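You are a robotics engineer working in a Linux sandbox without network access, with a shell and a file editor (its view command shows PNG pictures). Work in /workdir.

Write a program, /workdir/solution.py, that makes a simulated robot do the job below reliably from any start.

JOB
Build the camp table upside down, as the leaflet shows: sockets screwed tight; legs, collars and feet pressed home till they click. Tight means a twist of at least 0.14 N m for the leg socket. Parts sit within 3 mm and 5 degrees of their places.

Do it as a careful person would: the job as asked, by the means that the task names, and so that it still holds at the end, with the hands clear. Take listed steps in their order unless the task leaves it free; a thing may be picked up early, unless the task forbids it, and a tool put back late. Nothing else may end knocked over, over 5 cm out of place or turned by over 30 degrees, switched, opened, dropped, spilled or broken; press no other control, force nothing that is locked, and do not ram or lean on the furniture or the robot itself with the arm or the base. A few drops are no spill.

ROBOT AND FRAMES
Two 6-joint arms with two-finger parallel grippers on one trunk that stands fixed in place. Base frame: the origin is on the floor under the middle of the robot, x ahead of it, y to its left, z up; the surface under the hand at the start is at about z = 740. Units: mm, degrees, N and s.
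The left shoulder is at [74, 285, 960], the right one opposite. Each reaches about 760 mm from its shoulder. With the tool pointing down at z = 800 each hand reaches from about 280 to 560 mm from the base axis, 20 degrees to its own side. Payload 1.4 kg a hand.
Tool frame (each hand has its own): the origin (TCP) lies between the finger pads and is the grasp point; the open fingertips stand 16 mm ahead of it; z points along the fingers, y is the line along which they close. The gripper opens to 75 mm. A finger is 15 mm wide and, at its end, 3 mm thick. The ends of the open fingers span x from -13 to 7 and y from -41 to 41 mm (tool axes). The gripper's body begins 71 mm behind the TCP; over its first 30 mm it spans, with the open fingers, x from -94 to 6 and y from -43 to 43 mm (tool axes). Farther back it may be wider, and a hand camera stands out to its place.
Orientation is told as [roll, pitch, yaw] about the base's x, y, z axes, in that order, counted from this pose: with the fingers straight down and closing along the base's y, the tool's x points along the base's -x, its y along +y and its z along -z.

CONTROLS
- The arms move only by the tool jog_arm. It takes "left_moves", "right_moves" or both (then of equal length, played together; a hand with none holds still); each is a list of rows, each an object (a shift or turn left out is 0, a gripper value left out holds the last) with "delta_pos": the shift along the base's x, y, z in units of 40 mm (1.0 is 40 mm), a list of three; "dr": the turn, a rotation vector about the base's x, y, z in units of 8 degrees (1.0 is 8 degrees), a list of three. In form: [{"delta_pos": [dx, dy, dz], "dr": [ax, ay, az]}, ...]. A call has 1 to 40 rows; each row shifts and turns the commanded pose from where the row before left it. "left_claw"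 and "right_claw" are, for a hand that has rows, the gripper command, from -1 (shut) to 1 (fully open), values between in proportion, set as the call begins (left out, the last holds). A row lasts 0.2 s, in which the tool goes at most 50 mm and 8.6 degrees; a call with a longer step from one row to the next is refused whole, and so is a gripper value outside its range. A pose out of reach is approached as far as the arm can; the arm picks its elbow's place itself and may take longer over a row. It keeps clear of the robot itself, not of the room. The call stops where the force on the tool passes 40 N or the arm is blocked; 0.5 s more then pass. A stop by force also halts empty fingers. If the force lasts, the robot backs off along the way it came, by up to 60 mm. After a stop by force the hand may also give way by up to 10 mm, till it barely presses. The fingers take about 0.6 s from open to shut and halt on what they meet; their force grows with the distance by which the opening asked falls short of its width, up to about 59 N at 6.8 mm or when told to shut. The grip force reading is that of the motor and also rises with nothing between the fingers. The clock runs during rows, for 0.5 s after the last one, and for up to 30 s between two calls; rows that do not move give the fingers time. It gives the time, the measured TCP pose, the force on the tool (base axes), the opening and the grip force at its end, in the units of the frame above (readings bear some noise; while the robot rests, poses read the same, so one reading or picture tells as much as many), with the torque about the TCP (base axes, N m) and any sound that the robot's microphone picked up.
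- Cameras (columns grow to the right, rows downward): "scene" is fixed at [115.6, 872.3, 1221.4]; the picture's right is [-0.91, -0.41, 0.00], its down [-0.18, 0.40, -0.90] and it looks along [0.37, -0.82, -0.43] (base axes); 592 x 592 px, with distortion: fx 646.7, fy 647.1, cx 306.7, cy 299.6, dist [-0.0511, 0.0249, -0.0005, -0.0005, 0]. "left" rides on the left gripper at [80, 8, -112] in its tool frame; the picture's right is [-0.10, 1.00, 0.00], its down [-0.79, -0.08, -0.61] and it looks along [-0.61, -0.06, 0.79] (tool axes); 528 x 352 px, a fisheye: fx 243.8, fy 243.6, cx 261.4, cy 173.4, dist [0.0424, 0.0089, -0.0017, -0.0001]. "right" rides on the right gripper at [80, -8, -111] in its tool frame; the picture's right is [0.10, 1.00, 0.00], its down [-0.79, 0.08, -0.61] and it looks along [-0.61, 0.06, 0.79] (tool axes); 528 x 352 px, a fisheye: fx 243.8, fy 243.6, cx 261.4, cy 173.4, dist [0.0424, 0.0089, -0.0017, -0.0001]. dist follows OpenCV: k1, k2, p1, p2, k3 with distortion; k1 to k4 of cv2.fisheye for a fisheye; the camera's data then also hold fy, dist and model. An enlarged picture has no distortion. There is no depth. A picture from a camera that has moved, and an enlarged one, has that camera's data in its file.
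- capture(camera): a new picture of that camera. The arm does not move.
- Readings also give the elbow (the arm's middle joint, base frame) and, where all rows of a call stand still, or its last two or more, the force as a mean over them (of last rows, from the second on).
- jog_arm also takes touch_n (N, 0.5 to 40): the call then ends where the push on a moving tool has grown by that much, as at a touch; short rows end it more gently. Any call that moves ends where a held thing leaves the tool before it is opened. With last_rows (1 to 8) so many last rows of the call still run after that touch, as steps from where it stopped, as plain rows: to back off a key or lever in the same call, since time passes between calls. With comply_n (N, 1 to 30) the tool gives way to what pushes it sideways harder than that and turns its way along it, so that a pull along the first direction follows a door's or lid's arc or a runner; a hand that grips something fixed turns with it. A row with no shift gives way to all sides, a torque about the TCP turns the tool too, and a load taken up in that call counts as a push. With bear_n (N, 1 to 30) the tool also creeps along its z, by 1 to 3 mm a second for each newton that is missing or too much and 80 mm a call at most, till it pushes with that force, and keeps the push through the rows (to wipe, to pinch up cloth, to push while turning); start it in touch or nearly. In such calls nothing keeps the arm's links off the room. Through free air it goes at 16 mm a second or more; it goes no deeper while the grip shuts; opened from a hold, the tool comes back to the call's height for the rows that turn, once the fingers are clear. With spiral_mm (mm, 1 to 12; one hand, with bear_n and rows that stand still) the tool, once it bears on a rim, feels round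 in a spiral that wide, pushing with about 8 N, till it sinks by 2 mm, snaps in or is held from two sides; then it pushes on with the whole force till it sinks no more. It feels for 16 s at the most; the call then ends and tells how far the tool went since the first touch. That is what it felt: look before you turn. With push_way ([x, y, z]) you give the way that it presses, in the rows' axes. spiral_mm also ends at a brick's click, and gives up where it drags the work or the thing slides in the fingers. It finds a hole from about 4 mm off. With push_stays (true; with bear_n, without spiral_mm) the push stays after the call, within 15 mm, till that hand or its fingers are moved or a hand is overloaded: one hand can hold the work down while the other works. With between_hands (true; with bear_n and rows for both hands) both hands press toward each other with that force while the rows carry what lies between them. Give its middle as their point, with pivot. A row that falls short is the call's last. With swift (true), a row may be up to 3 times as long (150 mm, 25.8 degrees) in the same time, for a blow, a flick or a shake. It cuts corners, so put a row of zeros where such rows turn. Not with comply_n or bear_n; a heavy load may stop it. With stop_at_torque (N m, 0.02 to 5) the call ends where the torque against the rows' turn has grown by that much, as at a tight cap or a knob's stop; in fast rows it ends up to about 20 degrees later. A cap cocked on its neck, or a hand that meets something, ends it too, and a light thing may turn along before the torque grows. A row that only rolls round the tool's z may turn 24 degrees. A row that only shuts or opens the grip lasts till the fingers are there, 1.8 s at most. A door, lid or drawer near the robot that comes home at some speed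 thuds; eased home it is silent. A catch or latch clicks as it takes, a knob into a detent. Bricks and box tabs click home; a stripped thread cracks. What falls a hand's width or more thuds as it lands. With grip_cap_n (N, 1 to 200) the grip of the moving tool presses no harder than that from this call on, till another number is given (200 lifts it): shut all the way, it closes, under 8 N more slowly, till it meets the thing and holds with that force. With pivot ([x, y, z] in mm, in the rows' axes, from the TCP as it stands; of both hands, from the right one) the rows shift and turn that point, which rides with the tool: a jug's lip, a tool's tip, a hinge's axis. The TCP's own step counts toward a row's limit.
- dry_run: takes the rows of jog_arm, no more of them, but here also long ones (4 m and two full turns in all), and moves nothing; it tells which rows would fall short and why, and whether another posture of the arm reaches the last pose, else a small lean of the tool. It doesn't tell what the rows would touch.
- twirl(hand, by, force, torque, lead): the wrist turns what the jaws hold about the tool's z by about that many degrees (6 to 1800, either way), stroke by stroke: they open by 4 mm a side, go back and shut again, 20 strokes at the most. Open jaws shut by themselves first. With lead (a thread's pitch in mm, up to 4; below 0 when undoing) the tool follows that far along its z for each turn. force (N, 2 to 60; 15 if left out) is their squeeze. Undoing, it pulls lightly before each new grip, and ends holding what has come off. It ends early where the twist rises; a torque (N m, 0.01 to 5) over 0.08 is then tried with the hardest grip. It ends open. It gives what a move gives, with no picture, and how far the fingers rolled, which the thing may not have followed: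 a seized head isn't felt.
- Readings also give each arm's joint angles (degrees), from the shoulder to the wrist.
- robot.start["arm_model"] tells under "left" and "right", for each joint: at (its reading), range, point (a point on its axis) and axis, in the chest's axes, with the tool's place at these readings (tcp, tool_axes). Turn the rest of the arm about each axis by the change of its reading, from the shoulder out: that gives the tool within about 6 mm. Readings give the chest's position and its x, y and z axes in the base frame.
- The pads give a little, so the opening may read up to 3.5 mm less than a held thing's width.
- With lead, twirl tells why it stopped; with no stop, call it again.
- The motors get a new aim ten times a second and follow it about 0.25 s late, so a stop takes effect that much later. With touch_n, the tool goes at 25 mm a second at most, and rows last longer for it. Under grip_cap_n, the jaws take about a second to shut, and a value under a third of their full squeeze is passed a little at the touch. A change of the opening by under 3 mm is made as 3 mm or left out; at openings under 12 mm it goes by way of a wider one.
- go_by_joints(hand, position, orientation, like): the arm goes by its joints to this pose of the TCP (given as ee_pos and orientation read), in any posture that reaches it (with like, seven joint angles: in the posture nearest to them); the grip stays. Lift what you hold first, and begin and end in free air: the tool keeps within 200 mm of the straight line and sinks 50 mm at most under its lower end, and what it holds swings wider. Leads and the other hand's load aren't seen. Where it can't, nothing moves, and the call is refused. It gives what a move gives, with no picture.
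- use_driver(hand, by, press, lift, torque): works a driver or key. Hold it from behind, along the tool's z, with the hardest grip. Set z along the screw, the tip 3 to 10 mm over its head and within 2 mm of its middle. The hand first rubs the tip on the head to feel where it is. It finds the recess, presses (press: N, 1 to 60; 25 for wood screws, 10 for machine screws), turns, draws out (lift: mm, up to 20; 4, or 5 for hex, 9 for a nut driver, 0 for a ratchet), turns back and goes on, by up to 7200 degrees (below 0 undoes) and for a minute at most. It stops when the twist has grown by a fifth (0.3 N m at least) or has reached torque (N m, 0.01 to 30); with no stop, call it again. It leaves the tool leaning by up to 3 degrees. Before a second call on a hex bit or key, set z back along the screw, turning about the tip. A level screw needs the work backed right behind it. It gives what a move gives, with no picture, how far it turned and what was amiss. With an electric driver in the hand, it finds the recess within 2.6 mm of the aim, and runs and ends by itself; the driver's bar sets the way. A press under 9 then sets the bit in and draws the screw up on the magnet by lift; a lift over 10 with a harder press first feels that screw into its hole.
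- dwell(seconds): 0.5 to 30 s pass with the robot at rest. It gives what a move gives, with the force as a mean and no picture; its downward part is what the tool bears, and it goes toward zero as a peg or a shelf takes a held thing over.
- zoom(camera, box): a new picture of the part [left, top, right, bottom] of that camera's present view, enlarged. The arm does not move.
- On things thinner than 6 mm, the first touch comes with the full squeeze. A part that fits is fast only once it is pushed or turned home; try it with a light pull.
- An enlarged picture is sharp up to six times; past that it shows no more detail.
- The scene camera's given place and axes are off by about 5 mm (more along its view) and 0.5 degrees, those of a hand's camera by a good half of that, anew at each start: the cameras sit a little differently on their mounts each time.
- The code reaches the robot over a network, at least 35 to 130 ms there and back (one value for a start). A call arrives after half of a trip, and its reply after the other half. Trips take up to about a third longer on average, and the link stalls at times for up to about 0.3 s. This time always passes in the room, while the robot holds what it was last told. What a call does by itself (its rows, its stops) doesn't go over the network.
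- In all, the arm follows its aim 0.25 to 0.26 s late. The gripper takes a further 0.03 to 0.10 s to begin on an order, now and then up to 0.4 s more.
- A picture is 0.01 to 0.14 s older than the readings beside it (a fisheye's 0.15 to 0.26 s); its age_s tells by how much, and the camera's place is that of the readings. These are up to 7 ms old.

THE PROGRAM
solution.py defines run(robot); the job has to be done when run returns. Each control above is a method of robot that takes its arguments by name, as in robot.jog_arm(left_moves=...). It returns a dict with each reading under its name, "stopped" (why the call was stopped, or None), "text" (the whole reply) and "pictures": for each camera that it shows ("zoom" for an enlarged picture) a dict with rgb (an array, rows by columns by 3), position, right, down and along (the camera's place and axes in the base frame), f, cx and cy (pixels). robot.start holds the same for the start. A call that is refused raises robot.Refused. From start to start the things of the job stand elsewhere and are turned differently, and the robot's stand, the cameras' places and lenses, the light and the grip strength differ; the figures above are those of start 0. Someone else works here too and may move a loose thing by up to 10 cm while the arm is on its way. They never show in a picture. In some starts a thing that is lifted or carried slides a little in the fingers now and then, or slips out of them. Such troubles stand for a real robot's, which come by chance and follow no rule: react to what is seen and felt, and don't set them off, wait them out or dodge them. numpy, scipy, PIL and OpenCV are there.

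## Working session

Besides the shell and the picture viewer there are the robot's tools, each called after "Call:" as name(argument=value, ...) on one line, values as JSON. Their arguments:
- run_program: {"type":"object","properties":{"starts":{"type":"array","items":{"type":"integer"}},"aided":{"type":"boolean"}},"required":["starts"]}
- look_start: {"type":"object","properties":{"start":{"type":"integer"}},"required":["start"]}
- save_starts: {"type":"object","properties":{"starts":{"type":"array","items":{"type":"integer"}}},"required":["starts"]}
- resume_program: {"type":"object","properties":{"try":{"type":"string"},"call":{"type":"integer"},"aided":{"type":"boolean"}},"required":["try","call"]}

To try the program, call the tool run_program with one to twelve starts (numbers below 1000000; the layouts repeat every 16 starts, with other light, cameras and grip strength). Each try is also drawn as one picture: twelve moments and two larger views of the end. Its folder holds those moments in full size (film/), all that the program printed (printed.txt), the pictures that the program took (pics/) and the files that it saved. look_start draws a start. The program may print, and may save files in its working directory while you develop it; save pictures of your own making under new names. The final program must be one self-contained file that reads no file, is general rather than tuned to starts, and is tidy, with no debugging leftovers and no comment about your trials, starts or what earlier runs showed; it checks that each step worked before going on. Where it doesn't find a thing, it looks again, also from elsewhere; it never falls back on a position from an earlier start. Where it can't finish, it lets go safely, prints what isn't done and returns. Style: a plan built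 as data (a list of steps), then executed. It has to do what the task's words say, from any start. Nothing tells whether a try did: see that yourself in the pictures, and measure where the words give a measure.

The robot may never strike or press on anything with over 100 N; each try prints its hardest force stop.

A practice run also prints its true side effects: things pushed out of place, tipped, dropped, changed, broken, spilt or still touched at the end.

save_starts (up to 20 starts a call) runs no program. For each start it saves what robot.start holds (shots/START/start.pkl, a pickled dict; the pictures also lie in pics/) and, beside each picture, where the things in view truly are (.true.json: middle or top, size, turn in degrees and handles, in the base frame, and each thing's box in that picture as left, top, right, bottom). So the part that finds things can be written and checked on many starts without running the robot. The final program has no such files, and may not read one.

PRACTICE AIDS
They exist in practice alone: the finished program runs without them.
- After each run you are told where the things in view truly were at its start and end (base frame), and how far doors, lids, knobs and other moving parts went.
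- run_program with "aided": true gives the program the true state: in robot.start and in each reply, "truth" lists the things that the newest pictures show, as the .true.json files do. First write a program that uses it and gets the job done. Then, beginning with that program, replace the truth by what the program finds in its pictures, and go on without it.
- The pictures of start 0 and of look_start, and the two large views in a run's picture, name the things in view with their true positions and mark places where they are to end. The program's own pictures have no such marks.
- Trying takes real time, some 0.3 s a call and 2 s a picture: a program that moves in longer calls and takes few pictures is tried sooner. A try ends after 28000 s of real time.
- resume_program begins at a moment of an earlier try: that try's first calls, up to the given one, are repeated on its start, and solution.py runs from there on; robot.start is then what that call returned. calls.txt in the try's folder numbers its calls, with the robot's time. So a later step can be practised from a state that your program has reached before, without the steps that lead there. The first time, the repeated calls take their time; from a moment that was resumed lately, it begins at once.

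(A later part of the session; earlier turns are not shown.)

```bash
cd /workdir; cat src/e_arm.py src/f_world.py
```

```text
# ---------------------------------------------------------------- driving an arm and its camera

OPEN, BACK_OFF, MOST_LAG = 75.0, 36.0, 88.0


def read_pose(reply, hand):
    turn = Rotation.from_euler("xyz", reply[hand + "_orientation"], degrees=True).as_matrix()
    return pose(turn @ np.diag([-1.0, 1.0, -1.0]), reply[hand + "_ee_pos"])


def between(start, end, count):
    twist = twist_between(start, end)
    return [nudged(start, twist * k / count) for k in range(1, count + 1)]


class Link:
    """The robot, its newest readings, and how many clicks it has heard."""

    def __init__(self, robot):
        self.robot, self.reply, self.clicks = robot, robot.start, 0

    def call(self, control, **arguments):
        try:
            reply = getattr(self.robot, control)(**arguments)
        except self.robot.Refused as refusal:
            raise Setback(f"{control} was refused: {refusal}") from refusal
        self.reply = {**self.reply, **reply}
        self.clicks += bool(re.search("heard:.*(click|snap)", reply["text"]))
        return reply


class Arm:
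    """One arm. Its aim is the pose it would read if nothing pushed on it; its tool pose is the true one."""

    def __init__(self, link, hand, belief):
        self.link, self.hand, self.belief = link, hand, belief
        self.lens = link.reply["pictures"][hand]
        self.aim, self.lead, self.grasp = self.reading, np.zeros(6), None

    @property
    def reply(self):
        return self.link.reply

    @property
    def reading(self):
        return read_pose(self.reply, self.hand)

    @property
    def joints(self):
        return backward(self.hand, self.reading)

    @property
    def tool(self):
        return self.belief.tool(self.hand, self.joints)

    @property
    def width(self):
        return self.reply[self.hand + "_grip_width"]

    @property
    def holding(self):
        return self.width > 0.68 * self.grasp.width

    def play(self, aims, rest=1, **options):
        """Moves the aim through these poses, a row each; every joint is led by what its friction swallows."""
        rows, most = [], np.array([8.5, 49]) * (3 if options.get("swift") else 1)
        for aim in aims:
            for step in between(self.aim, aim, 1 + int(max(norm(twist_between(self.aim, aim).reshape(2, 3)) / (most - (0.8, 11))))):
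                here, there = backward(self.hand, self.aim), backward(self.hand, step)
                lead = np.clip(self.lead + 6 * (there - here), -JOINT_FRICTION, JOINT_FRICTION)
                twist = (twist_between(self.aim, step) + twist_between(forward(self.hand, there), forward(self.hand, there + lead))
                         - twist_between(forward(self.hand, here), forward(self.hand, here + self.lead)))
                count = 1 + int(max(norm(twist.reshape(2, 3)) / most))
                rows += [{"delta_pos": (twist[3:] / 40 / count).tolist(), "dr": (twist[:3] / 8 / count).tolist()}] * count
                self.aim, self.lead = step, lead
        rows += [{}] * rest
        for first in range(0, len(rows), 40):
            if self.link.call("jog_arm", **{self.hand + "_moves": rows[first:first + 40]}, **options)["stopped"]:
                self.aim, self.lead = self.reading, np.zeros(6)
                raise Setback(f"the {self.hand} arm was stopped: {self.reply['stopped']}")

    def settle(self, goal, within):
        """Corrects for friction and sag till the readings show this pose, or backs off if it is held up."""
        wound = np.zeros(6)
        for turn in range(7):
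            self.aim = self.reading
            error = twist_between(self.aim, goal)
            if (norm(error.reshape(2, 3)) < np.multiply((0.65, 1), within + 0.6 * max(0, turn - 2))).all():
                return
            stuck = norm(error[3:]) > 2.5 and wound[3:] @ unit(error[3:]) > max(8, 2 * norm(error[3:]))
            if stuck or error[5] < -1 and self.reply[self.hand + "_force"][2] > 6:
                self.play([nudged(self.aim, -wound)])
                self.aim = self.reading
                if norm(error[3:]) > within + 4:
                    raise Setback(f"something is in the {self.hand} hand's way")
                return
            self.play([nudged(self.aim, error * (0.7 if turn else 1))])
            wound += error * (0.7 if turn else 1)

    def follow(self, waypoints, pace):
        """Runs through joint angles, at so many mm a row."""
        aims, here = [], self.joints
        for there in waypoints:
            samples = forward(self.hand, np.linspace(here, there, 21))
            steps = twist_between(samples[:-1], samples[1:])
            count = 1 + int(20 * max(norm(steps[:, :3]).max() / 7.4, norm(steps[:, 3:]).max() / pace))
            aims += list(forward(self.hand, np.linspace(here, there, count + 1)[1:]))
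            here = there
        self.aim = self.reading
        self.play(aims)
        self.settle(aims[-1], 6.0)

    def reading_for(self, tool):
        joints = self.belief.joints_for(self.hand, tool)
        if np.min(joint_room(joints)) < -1:
            raise Setback(f"a pose is out of the {self.hand} arm's reach")
        return forward(self.hand, joints)

    def slide(self, tool, within=None, pace=10.0):
        """Moves the tool straight to a true pose, and settles there if a tolerance is given."""
        goal = self.reading_for(tool)
        twist = twist_between(self.aim, goal)
        self.play(between(self.aim, goal, 1 + int(max(norm(twist[:3]) / 5, norm(twist[3:]) / pace))))
        if within:
            self.settle(goal, within)

    def seek(self, tool, depth=3.5):
        """Lets the held part feel its way, pressing lightly, into an opening that it touches at this pose."""
        bias = np.zeros(6)
        for k in range(12):
            goal = moved(tool, np.r_[0.25 * max(0, k - 3) * RING[19 * k % len(RING)], 0])
            self.play([self.pushing(moved(nudged(goal, bias), -3.5 * UP), min(0.4 * k, 1.6))])
            error = twist_between(self.tool, goal)
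            if error[5] > depth:
                self.play([self.reading_for(moved(nudged(tool, bias), -(error[5] + 1) * UP))])
                return True
            bias[:5] += np.clip(0.6 * error[:5], -2, 2) * (error[5] < 1.5)
        return False

    def lower(self, tool, until, stride=8.0):
        """Goes gently down to a height above this pose, or till it is held up; returns the height reached."""
        aimed = self.aim[2, 3] - self.reading[2, 3] + self.tool[2, 3] - tool[2, 3]
        while True:
            height = self.tool[2, 3] - tool[2, 3]
            if height < until + 1 or height - aimed > 7 or aimed < until - 4:
                return height
            aimed -= np.clip(aimed - until + 1, 3, stride)
            self.slide(moved(tool, aimed * UP), pace=4)

    def ease(self):
        """Stops pushing."""
        self.play([self.reading])

    def pushing(self, tool, force):
        """The aim at which the tool, held up at this pose, presses straight down with a force, as far as it can."""
        joints = backward(self.hand, self.reading_for(tool))
        wound = wind_up(self.hand, joints, -force * UP)
        return forward(self.hand, joints + wound * min(1, MOST_LAG / max(lag(self.hand, joints, force), 1)))

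    def press(self, seat):
        """Pushes down harder and harder, then with a short run-up, till something clicks; returns whether it did."""
        clicks = self.link.clicks
        most = min(30, MOST_LAG / lag(self.hand, self.joints, 1))
        for force in np.linspace(0, most, 2 + int(most / 3))[1:]:
            if self.link.clicks == clicks:
                self.play([self.pushing(moved(seat, UP * (self.tool[2, 3] - seat[2, 3])), force)])
        for run_up in (3, 5, 8):
            if self.link.clicks == clicks:
                self.ease()
                self.slide(moved(seat, UP * (self.tool[2, 3] - seat[2, 3] + run_up + 3)))
                self.play([self.pushing(moved(seat, -2 * run_up * UP), 0.8 * most)], swift=True)
        return self.link.clicks > clicks

    def grip(self, width, squeeze=200):
        self.play([], rest=3, grip_cap_n=squeeze, **{self.hand + "_claw": float(np.clip(2 * width / OPEN - 1, -1, 1))})

    def pinch(self, grasp, squeeze=200):
        self.grasp = grasp
        self.grip(0, squeeze)
        if not self.holding or self.width > grasp.width + 3:
            raise Setback(f"the {self.hand} fingers didn't close on the part as they should")

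    def twist(self, tools):
        """Turns clockwise through these poses with fingers that may slip; returns the degrees turned."""
        before = self.tool
        try:
            self.play(self.reading_for(tools))
        except Setback:
            if "left the tool" not in self.reply["stopped"]:
                raise
        return (10 - twist_between(before, self.tool)[2]) % 360 - 10

    def view(self, picture):
        view = View(picture, self.belief.camera(self.hand, self.joints))
        for vertices in hand_pieces(self.width + 1):
            view.hide(carry(self.tool, vertices), 1.5)
        return view

    def capture(self):
        return self.view(self.link.call("capture", camera=self.hand)["pictures"][self.hand])

    def zoom(self, points, margin=8):
        """An enlarged picture that shows these points."""
        camera = self.belief.camera(self.hand, self.joints)
        pixels = lens_pixels(self.lens, carry(inverse(camera), points))
        least = max(45, 60 * self.lens["f"] / norm(np.mean(points, 0) - camera[:3, 3]))
        size = np.array(self.lens["rgb"].shape[1::-1])
        half = np.minimum(max(least, np.ptp(pixels, axis=0).max() / 2 + margin), size / 2)
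        middle = np.clip((pixels.min(0) + pixels.max(0)) / 2, half, size - half)
        box = [int(value) for value in np.r_[middle - half, middle + half]]
        return self.view(self.link.call("zoom", camera=self.hand, box=box)["pictures"]["zoom"])

    def find_fingers(self):
        """Measures how the camera sits against the open fingers."""
        tips = finger_pieces(self.width, FINGER[:3])
        view = self.zoom(carry(self.tool, [(7, side * self.width / 2, z) for side in (-1, 1) for z in (16, -20)]))
        view.frame, view.hidden[:] = self.belief.seats[self.hand], 0
        fit = fit_shape([view], [("dark", vertices) for vertices in tips], np.eye(4), doubt(0.1, 3))
        if fit.quality < 0.6:
            raise Setback(f"the {self.hand} fingers don't stand out in the picture")
        self.belief.eyes[self.hand] = inverse(fit.frame) @ view.frame


# ---------------------------------------------------------------- what stands where

PARKED = {hand: np.array([0.0, -15.0, 65.0, 80.0, 90.0, 0.0]) for hand in HANDS}
WATCHING = {hand: backward(hand, pointing(40 * SIDE[hand], 10, MOUNT[hand] + (230, 50, 90))) for hand in HANDS}


@dataclass(eq=False)
class Part:
    """A thing with its pose relative to the board, the top or a hand; the slot is the corner it is on."""
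    kind: str
    base: str
    local: np.ndarray
    slot: int = None
    turned: float = 0.0
    done: bool = False


def balls(points, radius):
    points = np.reshape(points, (-1, 3))
    return np.c_[points, np.full(len(points), radius)]


def spaced(start, end, step):
    return np.linspace(start, end, 2 + int(np.max(np.abs(np.subtract(end, start))) / step))


@functools.cache
def hand_balls(width):
    """Balls (x, y, z, radius) that cover the fingers, the gripper and its camera, in the tool frame."""
    sections, cover = np.array(FINGER)[::-1], []
    for z in (16, 12, 8, 3, -3, -11, -19, -27, -35, -44, -53, -58, -63):
        least, front, back = (np.interp(z, sections[:, 0], sections[:, k]) for k in (1, 2, 3))
        step, radius = (5, 0) if z > -12 else (11, 2)
        face = np.vstack([spaced((7, 0, z), (least, 0, z), step), spaced((7, front, z), (least, back, z), step)])
        cover += [balls((face + [0, width / 2, 0]) * [1, side, 1], radius) for side in (1, -1)]
    half = max(43, width / 2 + 26) - 7
    for z in (-71, -93):
        cover.append(balls([(x, y, z) for x in spaced(-87, 0, 16) for y in spaced(-half, half, 16)], 11))
    cover.append(balls(spaced((-TOOL_OFFSET, 0, -120), (-TOOL_OFFSET, 0, -190), 25), 36))
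    cover.append(balls(spaced((-10, 0, -128), (75, 0, -122), 12), 13))
    cover.append(balls(carry(EYE, [(x, y, z) for x in (-15, 0, 15) for y in (-15, 0, 15) for z in (-5, -18)]), 7))
    return np.vstack(cover)


@functools.cache
def part_balls(kind):
    cover = []
    for start, end, radius in SHAPES[kind].cylinders:
        axis = spaced(start, end, 7)
        thin = radius < 9
        cover.append(balls(axis if thin else axis[:, None] + np.c_[radius * RING[::4], np.zeros(12)], radius * thin))
    return np.vstack(cover)


def carry_balls(frames, cover):
    centres = cover[:, :3] @ np.swapaxes(frames[..., :3, :3], -1, -2) + frames[..., None, :3, 3]
    return np.concatenate([centres, np.broadcast_to(cover[:, 3:], centres.shape[:-1] + (1,))], -1)


def link_balls(hand, joints):
    """Balls that cover the elbow, the forearm and the wrist."""
    _, points, axes = chain(hand, joints)
    elbow, wrist, cross = (points[..., k, :] for k in (2, 3, 4))
    centres = [elbow + share * (wrist - elbow) for share in np.linspace(0, 1, 6)]
    centres += [cross, cross - 62 * SIDE[hand] * axes[..., 4, :]]
    return np.concatenate([np.stack(centres, -2), np.full(elbow.shape[:-1] + (len(centres), 1), 48.0)], -1)


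def signed_distance(beyond):
    return norm(np.maximum(beyond, 0)) + np.minimum(beyond.max(-1), 0)


class Obstacles:
    """Boxes (frame, low corner, high corner) and cylinders (start, end, radius)."""

    FAR = 25.0

    def __init__(self, boxes, cylinders):
        self.boxes = [(inverse(frame @ shift(*np.add(low, high) / 2)), np.subtract(high, low) / 2)
                      for frame, low, high in boxes]
        starts, ends, self.radii = (np.array(column, float) for column in zip(*cylinders))
        self.centres, self.axes, self.halves = (starts + ends) / 2, unit(ends - starts), norm(ends - starts) / 2

    def gap(self, covers):
        """The least distance from each set of balls to any obstacle, up to FAR."""
        gaps = np.full(len(covers), self.FAR)
        for first in range(0, len(covers), 64):
            some = covers[first:first + 64].astype(np.float32)
            points, radii = some[..., :3].reshape(-1, 3), some[..., 3].ravel()
            least = np.full(len(points), self.FAR, np.float32)
            for back, half in self.boxes:
                beyond = np.abs(points @ back[:3, :3].T.astype(np.float32) + back[:3, 3].astype(np.float32)) - half
                near = np.flatnonzero(np.maximum(np.maximum(beyond[:, 0], beyond[:, 1]), beyond[:, 2]) < radii + self.FAR)
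                least[near] = np.minimum(least[near], signed_distance(beyond[near]) - radii[near])
            reach = np.hypot(self.halves, self.radii) + self.FAR
            rows, k = np.nonzero(cdist(points, self.centres) < reach + radii[:, None])
            offset = points[rows] - self.centres[k]
            along = np.sum(offset * self.axes[k], -1)
            aside = norm(offset - along[:, None] * self.axes[k])
            distance = signed_distance(np.c_[aside - self.radii[k], np.abs(along) - self.halves[k]]) - radii[rows]
            np.minimum.at(least, rows, distance.astype(np.float32))
            gaps[first:first + 64] = least.reshape(len(some), -1).min(1)
        return gaps


class World:
    def __init__(self, belief, arms):
        self.belief, self.arms = belief, arms
        self.parts = [Part(kind, "board", shift(*cup)) for cup in CUPS for kind in ("cup", "leg")]
        self.parts += [Part("stud", "top", shift(*corner, TOP_THICK), slot) for slot, corner in enumerate(CORNERS)]
        self.parts += [Part(kind, "board", shift(0, y, 7)) for kind, y in CRADLES]

    def base(self, name):
        return self.arms[name].tool if name in HANDS else getattr(self.belief, name)

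    def frame(self, part):
        return self.base(part.base) @ part.local

    def mouth(self, part):
        return carry(self.frame(part), SHAPES[part.kind].mouth)

    def middle(self, part):
        return carry(self.frame(part), SHAPES[part.kind].middle)

    def put(self, part, frame, base="board"):
        part.base, part.local = base, inverse(self.base(base)) @ frame

    def fitted(self, kind, slot):
        return next((part for part in self.parts if (part.kind, part.slot) == (kind, slot)), None)

    def stack(self, part):
        """A part and whatever shares its upright axis."""
        return [other for other in self.parts if norm((self.frame(other) - self.frame(part))[:2, 3]) < 6]

    def level(self, points, radius=0.0):
        """The height of the highest surface within a radius of each point."""
        board, top = self.belief.board, self.belief.top
        on_top, on_board = ((np.abs(carry(inverse(frame), points)[..., :2]) < half + radius).all(-1)
                            for frame, half in ((top, TOP_HALF), (board, BOARD_HALF)))
        return board[2, 3] + np.where(on_top, TOP_THICK, np.where(on_board, 0, -BOARD_THICK))

    def rest(self, kind, frame):
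        """This pose, raised or lowered until the part touches what is under it."""
        corners = carry(frame, SHAPES[kind].vertices)
        corners = np.vstack([corners, (corners[len(RING):] + corners[:-len(RING)]) / 2])
        return moved(frame, UP * (self.level(corners) - corners[:, 2]).max())

    def loose(self, kind):
        return [part for part in self.parts if part.kind == kind and part.slot is None]

    def held(self, hand):
        return next((part for part in self.parts if part.base == hand), None)

    def mask(self, view, skip=(), within=np.inf):
        """Hides the arms and the known things, as far as they are within a distance of the camera."""
        bodies = [carry(self.belief.board @ LEAFLET[0], block(*LEAFLET[1:]))]
        bodies += [carry(self.frame(part), vertices[::1 + len(vertices) // 16]) for part in self.parts
                   if part not in skip for _, vertices in SHAPES[part.kind].pieces]
        for arm in self.arms.values():
            bodies += [ball[:3] + block((-35,) * 3, (35,) * 3) for ball in link_balls(arm.hand, arm.joints)[:6]]
            if view.distance(self.belief.camera(arm.hand, arm.joints)[:3, 3]) > 30:
                bodies += [carry(arm.tool, vertices) for vertices in hand_pieces(arm.width) + [CAMERA_BODY]]
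        for vertices in bodies:
            if view.distance(vertices.mean(0)) < within:
                view.hide(vertices, 2.5)

    def obstacles(self, hand=None, skip=(), surfaces=True, postures=None):
        """What is in a hand's way now, or once the other arm has taken up one of these postures."""
        board, top = self.belief.board, self.belief.top
        boxes = [(board @ LEAFLET[0], *LEAFLET[1:]),
                 (board, (-900, -900, -500), (900, TABLE_LOW[1] + 10, 900)),
                 (np.eye(4), (-100, -440, 800), (170, 440, 880))]
        if surfaces:
            boxes += [(board, (TABLE_LOW[0], -900, -90), (900, 900, -BOARD_THICK)),
                      (board, (*-BOARD_HALF, -20), (*BOARD_HALF, 0)), (top, (*-TOP_HALF, -9), (*TOP_HALF, TOP_THICK))]
        cylinders = [(*carry(self.frame(part), [start, end]), radius) for part in self.parts
                     if part not in skip and part.base != hand for start, end, radius in SHAPES[part.kind].cylinders]
        cylinders += [(*carry(top, [(x, -100, TOP_THICK), (x, 100, TOP_THICK)]), 3.5) for x in (-43, 43)]
        cylinders += [(*carry(board, [(x, y, 0), (x, y, 14)]), 9) for kind, y in CRADLES
                      for x in (18 - SHAPES[kind].rod, SHAPES[kind].rod - 18)]
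        for other in self.arms.values():
            if hand and other.hand != hand:
                joints = postures[other.hand] if postures else other.joints
                points, tool = chain(other.hand, joints)[1], self.belief.tool(other.hand, joints)
                cylinders += [(points[k], points[k + 1] + 40 * unit(points[k + 1] - points[k]), 65) for k in (1, 2, 3)]
                cylinders += [(*carry(tool, [(-44, 0, -200), (-30, 0, 20)]), 100), (*carry(tool, [(0, 0, -120), (115, 0, -120)]), 40)]
        return Obstacles(boxes, cylinders)

    def standoff(self, hand, tool):
        """A tool pose drawn back, within reach, till nothing is between the fingers or near their tips."""
        tools = np.array([tool @ shift(z=-back) for back in np.arange(0, 100, 12)])
        tools = tools[:max(1, np.cumprod(joint_room(self.belief.joints_for(hand, tools, 2)) > 1).sum())]
        fingers = hand_balls(0)[hand_balls(0)[:, 3] <= 2]
        clear = self.obstacles(hand, surfaces=False, postures=PARKED).gap(carry_balls(tools, fingers)) > 8
        least = min(3, len(tools) - 1)
        return tools[least + clear[least:].argmax()]

    def gaps(self, obstacles, hand, joints, width, load=None, spare=0.0):
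        """Clearances of an arm in these postures; load is the kind and tool-frame pose of what it holds."""
        cover = hand_balls(round(width))
        cover = cover + np.outer(cover[:, 3] > 0, [0, 0, 0, spare])
        if load:
            cover = np.vstack([cover, carry_balls(load[1], part_balls(load[0]))])
        tools = self.belief.tool(hand, joints)
        return obstacles.gap(np.concatenate([carry_balls(tools, cover), link_balls(hand, joints)], -2))
```

```bash
cd /workdir; cat src/g_plan.py src/h_find.py
```

```text
# ---------------------------------------------------------------- grips, routes and paths

LIFT, HOVER = 34.0, 14.0
REGRIP = 1.2


@dataclass
class Grasp:
    """The tool's pose in a part's frame, the width held, the opening to come with, and how poor a hold it is."""
    frame: np.ndarray
    width: float
    opening: float
    cost: float


def in_view(points, width):
    """Whether the hand's camera has a free sight of these tool-frame points."""
    local = carry(inverse(EYE), points)
    framed = np.abs(np.arctan2(local[:, :2], local[:, 2:])) < np.radians([50, 37])
    free = angle((points - EYE[:3, 3]) * [1, 0, 1], UP) < (50 if width > 11 else 27)
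    return framed.all(-1) & free


def rod_grasps(shape):
    """Pinches of a brace's rod, deep ones for a cradle and shallow ones for a level surface."""
    low, high, width = shape.bands[0]
    found = []
    for turn, roll, tilt, floor in itertools.product((0, 180), range(-45, 46, 15), range(-45, 46, 15), (-4.5, 1.7)):
        opening = width + (14 if abs(roll) < 20 and floor < 0 else 7)
        tool = shift(z=5) @ spin(EX, roll) @ pointing(turn, tilt, (0, 0, 0))
        lowest = carry(tool, block((-5.6, -opening / 2 - 2.7, 0), (7, opening / 2 + 2.7, 0)))[:, 2].min()
        reach = min(7.0, (lowest - floor) / -tool[2, 2])
        grip = reach + 6 * math.tan(math.radians(abs(tilt)))
        cost = abs(roll) / 60 + abs(tilt) / 150 + 2 / max(grip, 0.1) + 1.0 * (floor > 0)
        found += [Grasp(shift(along) @ tool @ shift(z=reach - 16), width, opening, cost + abs(along) / 120)
                  for along in np.linspace(low + 16, high - 16, 5) if grip > 3]
    return found


@functools.cache
def grasps(kind):
    """A spread of pinches in which the fingers have a line of contact and touch nothing else."""
    shape = SHAPES[kind]
    if shape.rod:
        return rod_grasps(shape)
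    body, sections, found = Obstacles([], shape.cylinders), np.array(FINGER)[::-1], []
    for (low, high, width), tilt in itertools.product(shape.bands, range(-140, 141, 10)):
        line = balls(np.outer(np.arange(low + 0.25, high, 0.5), UP), 0)
        cover = hand_balls(round(width + 1.5))
        fingers, rest = cover[cover[:, 3] <= 2] * [1, 1, 1, 0], cover[cover[:, 3] > 2]
        short = high - low < 25
        heights = spaced(low - 2, high + 2, 1) if short else spaced(low + 9, high - 9, 25)
        tools = np.array([pointing(0, tilt, (0, 0, height)) @ shift(z=-depth) for height in heights for depth in (2, 6, 9.5)])
        x, _, z = np.moveaxis(carry_balls(inverse(tools), line)[..., :3], -1, 0)
        inside = np.minimum(np.minimum(16 - z, 7 - x), 0.8 * (x - np.interp(z, sections[:, 0], sections[:, 1])))
        contact = np.minimum(np.sum(np.clip((inside - 1) / 3, 0, 1) * (z > -25), -1) / 2, 14)
        placed = carry_balls(tools, fingers)
        fine = (contact > 3.4) & (body.gap(placed) > 0) & (body.gap(carry_balls(tools, rest)) > 3)
        if abs(tilt) < 70:
            fine &= placed[..., 2].min(-1) > 2.4
        tips = (tools @ shift(z=16))[:, :3, 3]
        merit = np.where(fine, contact + 0.02 * (tips[:, 2] - 5 * np.abs(tips[:, 0])), -np.inf)
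        for _ in range(4):
            k = merit.argmax()
            if np.isfinite(merit[k]):
                unseen = not in_view(carry(inverse(tools[k]), [[0, 0, shape.middle[2] * short]]), width)[0]
                found.append(Grasp(tools[k], width, width + 14, 4 / contact[k] + 1.5 * unseen))
                merit[norm(tips - tips[k]) < (2.9 if short else 12)] = -np.inf
    if kind == "socket":
        found += [Grasp(shift(*shape.middle) @ spin(EX, side) @ pointing(0, 0, (0, 0, 13)), 40, 54, 0.9) for side in (-90, 90)]
    return found


def strain(joints, least=3.0):
    room = joint_room(joints)
    awkward = np.abs(joints[..., 4:] - [90, 0]).sum(-1) / 300 + np.maximum(0, 65 - joints[..., 2]) / 60
    return np.where(room > least, np.maximum(0, 1 - room / 18), np.inf) + awkward


class Stance:
    """A pose of a part, maybe on supports that it is slid onto, and what coming and going there costs each hand.

    The costs, by grasp and symmetry, begin as hopeful guesses and are checked on demand.
    """

    def __init__(self, world, part, frame, rise=LIFT, supports=(), force=0.0, extra=0.0, spare=0.0, choices=None,
                 postures=PARKED):
        rise = world.mouth(supports[0])[2] - frame[2, 3] + HOVER if supports else rise
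        self.world, self.part, self.frame, self.rise, self.supports = world, part, frame, rise, supports
        self.force, self.extra, self.spare, self.postures = force, extra, spare, postures
        self.grasps = choices or grasps(part.kind)
        self.tools = frame @ SHAPES[part.kind].symmetries @ np.array([grasp.frame for grasp in self.grasps])[:, None]
        self.openings = np.array([grasp.opening for grasp in self.grasps])
        heights = self.tools[..., 2, :] @ np.array([(7, 0, 16, 1), (-5.6, 0, 16, 1), (-94, 0, -63, 1), (87, 0, -120, 1)]).T
        sideways = np.abs(self.tools[..., 2, 1])
        tips = heights[..., :2].min(-1) - sideways * (self.openings[:, None] / 2 + 2.7)
        body = np.minimum(heights[..., 2] - 43 * sideways, heights[..., 3] - 19) + BOARD_THICK
        above = np.minimum(tips, body) > world.level(carry(frame, SHAPES[part.kind].middle), -20) + 1.5
        self.costs, self.checked, self.obstacles = {}, {}, {}
        for hand in HANDS:
            self.costs[hand], self.checked[hand] = np.full(above.shape, np.inf), np.zeros(above.shape, bool)
            guess = world.belief.guess_joints(hand, np.array([self.tools[above], moved(self.tools[above], rise * UP)]))
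            self.costs[hand][above] = strain(guess, -3).max(0) + extra

    def check(self, hand, indices, count=3):
        """Checks the most hopeful symmetries of these grasps for reach and clearance, also on the way up and back."""
        costs, world = self.costs[hand], self.world
        best = np.argsort(costs[indices], axis=1)[:, :count]
        rows, columns = np.repeat(indices, best.shape[1]), best.ravel()
        fresh = np.isfinite(costs[rows, columns]) & ~self.checked[hand][rows, columns]
        rows, columns = rows[fresh], columns[fresh]
        if not len(rows):
            return
        if hand not in self.obstacles:
            self.obstacles[hand] = world.obstacles(hand, [self.part], postures=self.postures)
        tools = self.tools[rows, columns]
        ways = [moved(tools, share * self.rise * UP) for share in (0, 0.5, 1)] + [tools @ shift(z=-share * BACK_OFF) for share in (0.5, 1)]
        joints = world.belief.joints_for(hand, np.array(ways), 2)
        pressed, give = joints[0] + wind_up(hand, joints[0], -self.force * UP), lag(hand, joints[0], self.force) / MOST_LAG
        found = strain(joints, 3 + self.spare).max(0) + self.extra
        found += np.where(joint_room(pressed) > 0, give + 2 * np.maximum(0, give - 1), 3)
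        least = np.full(len(rows), np.inf)
        for posture, opening in itertools.product(joints, set(self.openings[rows])):
            alive = np.isfinite(found) & (least > 1.5) & (self.openings[rows] == opening)
            if alive.any():
                gaps = world.gaps(self.obstacles[hand], hand, posture[alive], opening, spare=self.spare)
                least[alive] = np.minimum(least[alive], gaps)
        found += 0.5 * np.maximum(0, 1 - least / 10) + 1.0 * np.maximum(0, 1 - least / 4)
        costs[rows, columns] = np.where(least > 1.5, found, np.inf)
        self.checked[hand][rows, columns] = True

    def hopes(self):
        """Costs by hand, grasp and symmetry; unchecked ones count as a little worse than guessed."""
        return np.array([self.costs[hand] + 0.3 * ~self.checked[hand] for hand in HANDS])

    def best(self, hand):
        """The cheapest cost and tool pose for one hand."""
        while True:
            hopes = self.hopes()[HANDS.index(hand)]
            g, k = np.unravel_index(hopes.argmin(), hopes.shape)
            if np.isinf(hopes[g, k]) or self.checked[hand][g, k]:
                return hopes[g, k], self.tools[g, k]
            self.check(hand, np.argsort(hopes.min(1))[:8])


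@dataclass
class Move:
    """One grip; pick is the tool's pose in the part's frame."""
    hand: str
    grasp: Grasp
    pick: np.ndarray
    target: Stance


def cheapest_moves(start, stops, goals, limit=np.inf):
    """The cheapest chain of grips from a stance to a goal, by way of any stops, and its cost."""
    nodes = [start, *stops, *goals]
    own = np.array([grasp.cost for grasp in start.grasps]) + REGRIP
    hopes = np.array([node.hopes().min(-1) for node in nodes], np.float32)
    lengths = np.array([(hope + own + hopes).min((1, 2)) for hope in hopes])
    while True:
        graph = np.where(np.isfinite(lengths), lengths, 0)
        graph[-len(goals):] = 0
        costs, before = dijkstra(graph, indices=0, return_predecessors=True)
        path = [len(nodes) - len(goals) + costs[-len(goals):].argmin()]
        if not costs[path[0]] < limit:
            return [], np.inf
        while path[0]:
            path.insert(0, before[path[0]])
        moves = []
        for i, j in zip(path, path[1:]):
            both = hopes[i] + own + hopes[j]
            h, g = np.unravel_index(both.argmin(), both.shape)
            hand, picks = HANDS[h], {k: nodes[k].hopes()[h, g].argmin() for k in (i, j)}
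            if all(nodes[k].checked[hand][g, picks[k]] for k in (i, j)):
                moves.append(Move(hand, start.grasps[g], inverse(nodes[i].frame) @ nodes[i].tools[g, picks[i]], nodes[j]))
                continue
            for k in (i, j):
                nodes[k].check(hand, np.argsort(both[h])[:min(8, np.isfinite(both[h]).sum())])
                hopes[k] = nodes[k].hopes().min(-1)
                lengths[k] = lengths[:, k] = (hopes[k] + own + hopes).min((1, 2))
            break
        else:
            return moves, costs[path[-1]]


def free_spots(world, part, anchors, heading=0):
    """Level places with room around them for a part, one near each anchor and well apart."""
    shape, board = SHAPES[part.kind], world.belief.board
    length = 2 * shape.rod or shape.height * (part.kind == "leg")
    reach = 20 if length else shape.height / 2 + 12
    offsets = spaced(-length / 2, length / 2, 25)[:, None] * (rotation(heading * UP) @ EX)
    spots = carry(board, [(x, y, 0) for x in range(-130, 131, 13) for y in range(-520, 400, 13)])
    ends = spots[:, None] + offsets[[0, len(offsets) // 2, -1]]
    spots[:, 2] = world.level(ends, reach + 4).max(1)
    spots = spots[spots[:, 2] == world.level(ends, -reach - 4).min(1)]
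    obstacles = world.obstacles(skip=[part], surfaces=False)
    room = obstacles.gap(balls(spots[:, None] + offsets + 12 * UP, reach).reshape(len(spots), -1, 4))
    wide = obstacles.gap(balls(spots + 90 * UP, 60)[:, None])
    costs, chosen = np.where(room > 4, -room / 25 - wide / 50, np.inf), []
    for anchor in anchors:
        if np.isfinite(costs).any():
            chosen.append(spots[np.argmin(costs + norm((spots - anchor)[:, :2]) / 150)])
            costs[norm(spots - chosen[-1]) < 45] = np.inf
    return chosen


def stages(world, part, goal, choices=None):
    """Stances in which a part can be set down to be gripped anew."""
    shape, board, top = SHAPES[part.kind], world.belief.board, world.belief.top
    anchors = np.array([(*xy, goal[2]) for xy in ((420, 0), (420, -220), goal[:2], (400, 120), (450, 300))])
    if shape.rod:
        frames = [board @ shift(0, y, 7) for kind, y in CRADLES if kind == part.kind]
        if part.kind == "short brace" and not world.loose("long brace"):
            frames += [top @ shift(0, y, home("long brace", 0)[2, 3] + 8.5) for y in (0, -50, 50)]
        frames += [resting(part.kind, 0, heading, spot) for heading in (0, 90, 45, 135)
                   for spot in free_spots(world, part, anchors, heading)]
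    elif part.kind == "leg":
        frames = [resting(part.kind, 90, heading + turn, spot) for heading in range(0, 180, 30)
                  for spot in free_spots(world, part, anchors[:2], heading) for turn in (0, 180)]
    else:
        spots = free_spots(world, part, np.vstack([anchors] * 2))
        frames = [resting(part.kind, 0, 0, spot) for spot in spots]
        frames += [resting(part.kind, shape.tilts[1], heading, spot) for spot in spots[:2] for heading in range(0, 360, 45)]
    taken = [world.frame(other) for other in world.parts if other.kind == part.kind and other.base not in HANDS]
    places = [(frame, []) for frame in frames] + [(world.frame(cup), [cup]) for cup in world.loose("cup") if part.kind == "leg"]
    for frame, supports in places:
        if all(norm(other[:3, 3] - frame[:3, 3]) > 20 or angle(other[:3, 2], frame[:3, 2]) > 20 for other in taken):
            yield Stance(world, part, frame, supports=supports, spare=3, choices=choices)


def route(world, part, goals):
    """The moves that take a part to one of its goals; none if there is no way."""
    start = Stance(world, part, world.frame(part))
    moves, cost = cheapest_moves(start, [], goals)
    if cost > 4.5:
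        longer, _ = cheapest_moves(start, list(stages(world, part, goals[0].frame[:3, 3])), goals, cost - 0.5)
        moves = longer or moves
    return moves


def firmest_move(world, part):
    """The grip that suits best for pressing a part where it stands."""
    start, goal = (Stance(world, part, world.frame(part), 0, force=25) for _ in range(2))
    moves, _ = cheapest_moves(start, [], [goal])
    if not moves:
        raise Setback(f"the {part.kind} can't be gripped where it stands")
    return moves[0]


def longest_stroke(world, part, frame):
    """The hand, the grasp and the clockwise run of spins, in degrees, that turn a socket best."""
    upper = {round(angle(grasp.frame[:3, 2], -UP)): replace(grasp, opening=44) for grasp in grasps(part.kind)[::-1]
             if grasp.frame[2, 3] > 25 and grasp.frame[0, 2] >= 0 and grasp.frame[2, 2] < -0.45}
    stance, best = Stance(world, part, frame, 5, spare=3, choices=list(upper.values()), postures=WATCHING), (0.0, None)
    for hand in HANDS:
        stance.check(hand, np.arange(len(upper)), 36)
        for (tilt, grasp), costs in zip(upper.items(), stance.costs[hand]):
            for first, count in itertools.product(range(36), range(4, 19)):
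                merit = np.sum(1.3 - costs[(first - np.arange(count)) % 36]) * (1 - tilt / 120)
                if merit > best[0]:
                    best = (merit, (hand, grasp, 10.0 * (first - np.arange(count))))
    return best[1]


def joint_span(start, end):
    """About how far the hand travels between two postures, in mm."""
    return norm((end - start) * [9, 8, 6, 4, 3.5, 2.5])


def find_path(world, hand, goal, width, load, margin):
    """Joint waypoints to a goal posture, by way of raised postures where the straight way is blocked."""
    start, obstacles = world.arms[hand].joints, world.obstacles(hand)
    ends = np.array([start, goal])
    tight = world.gaps(obstacles, hand, ends, width, load) - 1.5

    @functools.cache
    def free(i, j):
        samples = np.linspace(nodes[i], nodes[j], 2 + int(joint_span(nodes[i], nodes[j]) / 12))
        needed = np.minimum(margin, (tight + 0.15 * joint_span(ends, samples[:, None])).min(-1))
        return all((world.gaps(obstacles, hand, samples[k::4], width, load) >= needed[k::4]).all()
                   for k in range(min(4, len(samples))))

    tools = world.belief.tool(hand, ends)
    lifts = [np.array([0, -a, -b, c, 0, 0]) for a, b, c in ((12, 0, 6), (25, 0, 12), (25, 20, 30), (45, -10, 20))]
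    near = [[joints + lift for lift in lifts]
            + [world.belief.joints_for(hand, moved(tool, up * UP - back * unit((tool[:3, 3] - MOUNT[hand]) * [1, 1, 0])), 2)
               for up, back in ((40, 0), (90, 0), (150, 0), (40, 60), (110, 70), (200, 80))]
            + [world.belief.joints_for(hand, tool @ shift(z=-70), 2)] for joints, tool in zip(ends, tools)]
    nodes = [start, goal] + [joints for side in near for joints in side if joint_room(joints) > 1]
    nodes += list(np.clip(np.random.default_rng().normal(ends.mean(0) - [0, 25, 5, 0, 0, 0], [20, 15, 20, 25, 20, 30], (12, 6)),
                          JOINT_LOW + 5, JOINT_HIGH - 5))
    nodes = np.array(nodes)
    usable = np.r_[True, True, world.gaps(obstacles, hand, nodes[2:], width, load) > min(margin, tight.min() + 5)]
    lengths = np.where(usable & usable[:, None], joint_span(nodes, nodes[:, None]) + 40, np.inf)
    while True:
        _, before = dijkstra(np.where(np.isfinite(lengths), lengths, 0), indices=1, return_predecessors=True)
        if before[0] < 0:
            return None
        path = [0]
        while path[-1] != 1:
            path.append(before[path[-1]])
        blocked = next((edge for edge in zip(path, path[1:]) if not free(*edge)), None)
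        if blocked is None:
            return nodes[path[1:]]
        lengths[blocked], lengths[blocked[::-1]] = np.inf, np.inf


def viewpoints(world, hand, targets, distance, seen_from=(), skip=(), beside=None):
    """Postures from which a hand's camera has a free view of some points, best first.

    The view is steep, or from the side where it is to watch the arm beside it at work.
    """
    target = np.mean(targets, 0)
    turns = np.array([pointing(heading, tilt, (0, 0, 0)) for heading in range(-120, 121, 15) for tilt in range(-15, 96, 10)])
    rays = np.concatenate([turns[:, :3, :3] @ rotation(-a * EY)[:, 2] for a in (12, 27)] * 4)
    ranges = np.repeat(distance * np.array([1, 1.25, 1.5, 1.8]), len(rays) // 4)
    eyes = target - rays * ranges[:, None]
    turns = np.concatenate([turns] * 8)
    joints = world.belief.joints_for(hand, moved(turns, eyes - turns[:, :3, :3] @ EYE[:3, 3]), 2)
    costs = (strain(joints) + np.abs(angle(rays, -UP) - (60 if beside else 0)) / 40 + ranges / distance
             + np.abs(joints[:, 4:] - [90, 0]).sum(-1) / 200 + joint_span(joints, world.arms[hand].joints) / 1500)
    for eye in seen_from:
        costs += 2 * np.maximum(0, 1 - angle(rays, target - eye) / 30)
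        if beside:
            costs += 1.5 * np.abs(unit(rays[:, :2]) @ unit((target - eye)[:2])) ** 2 / len(seen_from)
    order = np.argsort(costs)[:min(400, np.isfinite(costs).sum())]
    order = order[world.gaps(world.obstacles(hand, postures=None if beside else PARKED), hand, joints[order], OPEN) > 20][:80]
    things = world.obstacles(skip=skip, surfaces=False)
    for point in targets if len(order) else ():
        sights = point + (eyes[order] - point)[:, None] * np.linspace(0.08, 1, 30)[:, None]
        hidden = things.gap(balls(sights, 12).reshape(-1, 30, 4)) < 0
        if beside:
            cover = np.vstack([carry_balls(beside.tool, hand_balls(round(beside.width))), link_balls(beside.hand, beside.joints)])
            hidden |= (cdist(sights.reshape(-1, 3), cover[:, :3]) < cover[:, 3] + 9).reshape(len(order), -1).any(1)
        costs[order] += 1.5 * hidden
    return list(joints[order[np.argsort(costs[order])]])
# ---------------------------------------------------------------- finding loose parts

STOCK = {"socket": 4, "leg": 4, "long brace": 2, "short brace": 2, "collar": 4, "foot": 4}
GOOD_FIT = 0.6


def disc(diameter):
    return cv2.getStructuringElement(cv2.MORPH_ELLIPSE, (diameter, diameter))


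def suspects(world, view):
    """Places where something stands out from the table, clearest first, with the kinds it may be."""
    xs, ys = np.arange(TABLE_LOW[0] - 4, 330, 2.0), np.arange(TABLE_LOW[1] + 10, TABLE_HIGH[1], 2.0)
    ground = carry(world.belief.board, np.stack(np.broadcast_arrays(xs[:, None], ys[None], 4.0), -1))
    pixels, rays = view.project(ground), ground - view.frame[:3, 3]
    colour = view.sample(view.image, pixels)
    seen = (view.sample(view.hidden, pixels, 1) == 0) & (angle(rays, -UP) < 52) & (angle(rays, view.frame[:3, 2]) < 55)
    light = np.log(colour.max(-1) + 10) * seen
    darkness = cv2.morphologyEx(light.astype(np.float32), cv2.MORPH_BLACKHAT, disc(27))
    cues = [(tint(colour, "blue") - 0.4, ["collar"]), (tint(colour, "orange") - 0.9, ["leg"]),
            (darkness / 0.3 * greyness(colour), ["socket", "foot", "long brace", "short brace"])]
    found = []
    for cue, kinds in cues:
        cue = cv2.morphologyEx((cue * seen).astype(np.float32), cv2.MORPH_OPEN, disc(3))
        cue = cv2.GaussianBlur(cue, (0, 0), 2.0)
        for i, j in np.argwhere((cue > 0.45) & (cue == cv2.dilate(cue, disc(19)))):
            near = (slice(max(i - 9, 0), i + 10), slice(max(j - 9, 0), j + 10))
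            found.append((cue[i, j], np.average(ground[near], (0, 1), cue[near].clip(0) ** 2), kinds))
    return [entry[1:] for entry in sorted(found, key=lambda entry: -entry[0])]


def leans(kind, frame):
    return min(abs(angle(frame[:3, 2], UP) - tilt) for tilt in SHAPES[kind].tilts) > 7


def refine(world, view, kind, frame):
    """Fits a part that rests on the table, starting from a close guess."""
    tilt = 6 if leans(kind, frame) else 0.7
    return fit_shape([view], SHAPES[kind].pieces, world.rest(kind, frame), doubt([tilt, tilt, 4], [1.5, 1.5, 0.8]),
                     SHAPES[kind].middle)


def identify(world, view, point, kinds):
    """The kind and fit that best explain what lies at a point, in any pose that it can rest in."""
    def guesses(tilts):
        return [(kind, world.rest(kind, resting(kind, tilt, heading, point))) for kind in kinds for tilt in tilts(kind)
                for heading in (range(0, 360, 12) if tilt % 180 else [0])]

    def fits(candidates, count):
        chosen = []
        for _, kind, frame in search(view, candidates, 22):
            if len(chosen) < count and all(kind != other or angle(frame[:3, 2], known[:3, 2]) > 25 for other, known in chosen):
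                chosen.append((kind, frame))
        return [(kind, refine(world, view, kind, frame)) for kind, frame in chosen]

    def merit(entry):
        kind, fit = entry
        return fit.quality + 0.05 * (kind == "socket") + 0.05 * (fit.frame[2, 2] > 0.9) - 0.06 * leans(kind, fit.frame)

    found = fits(guesses(lambda kind: SHAPES[kind].tilts), 4)
    if world.level(point, 30) != world.level(point, -30):
        found += fits(guesses(lambda kind: (20, 40, 60, 78, 112, 128)), 2)
    return max(found, key=merit)
```

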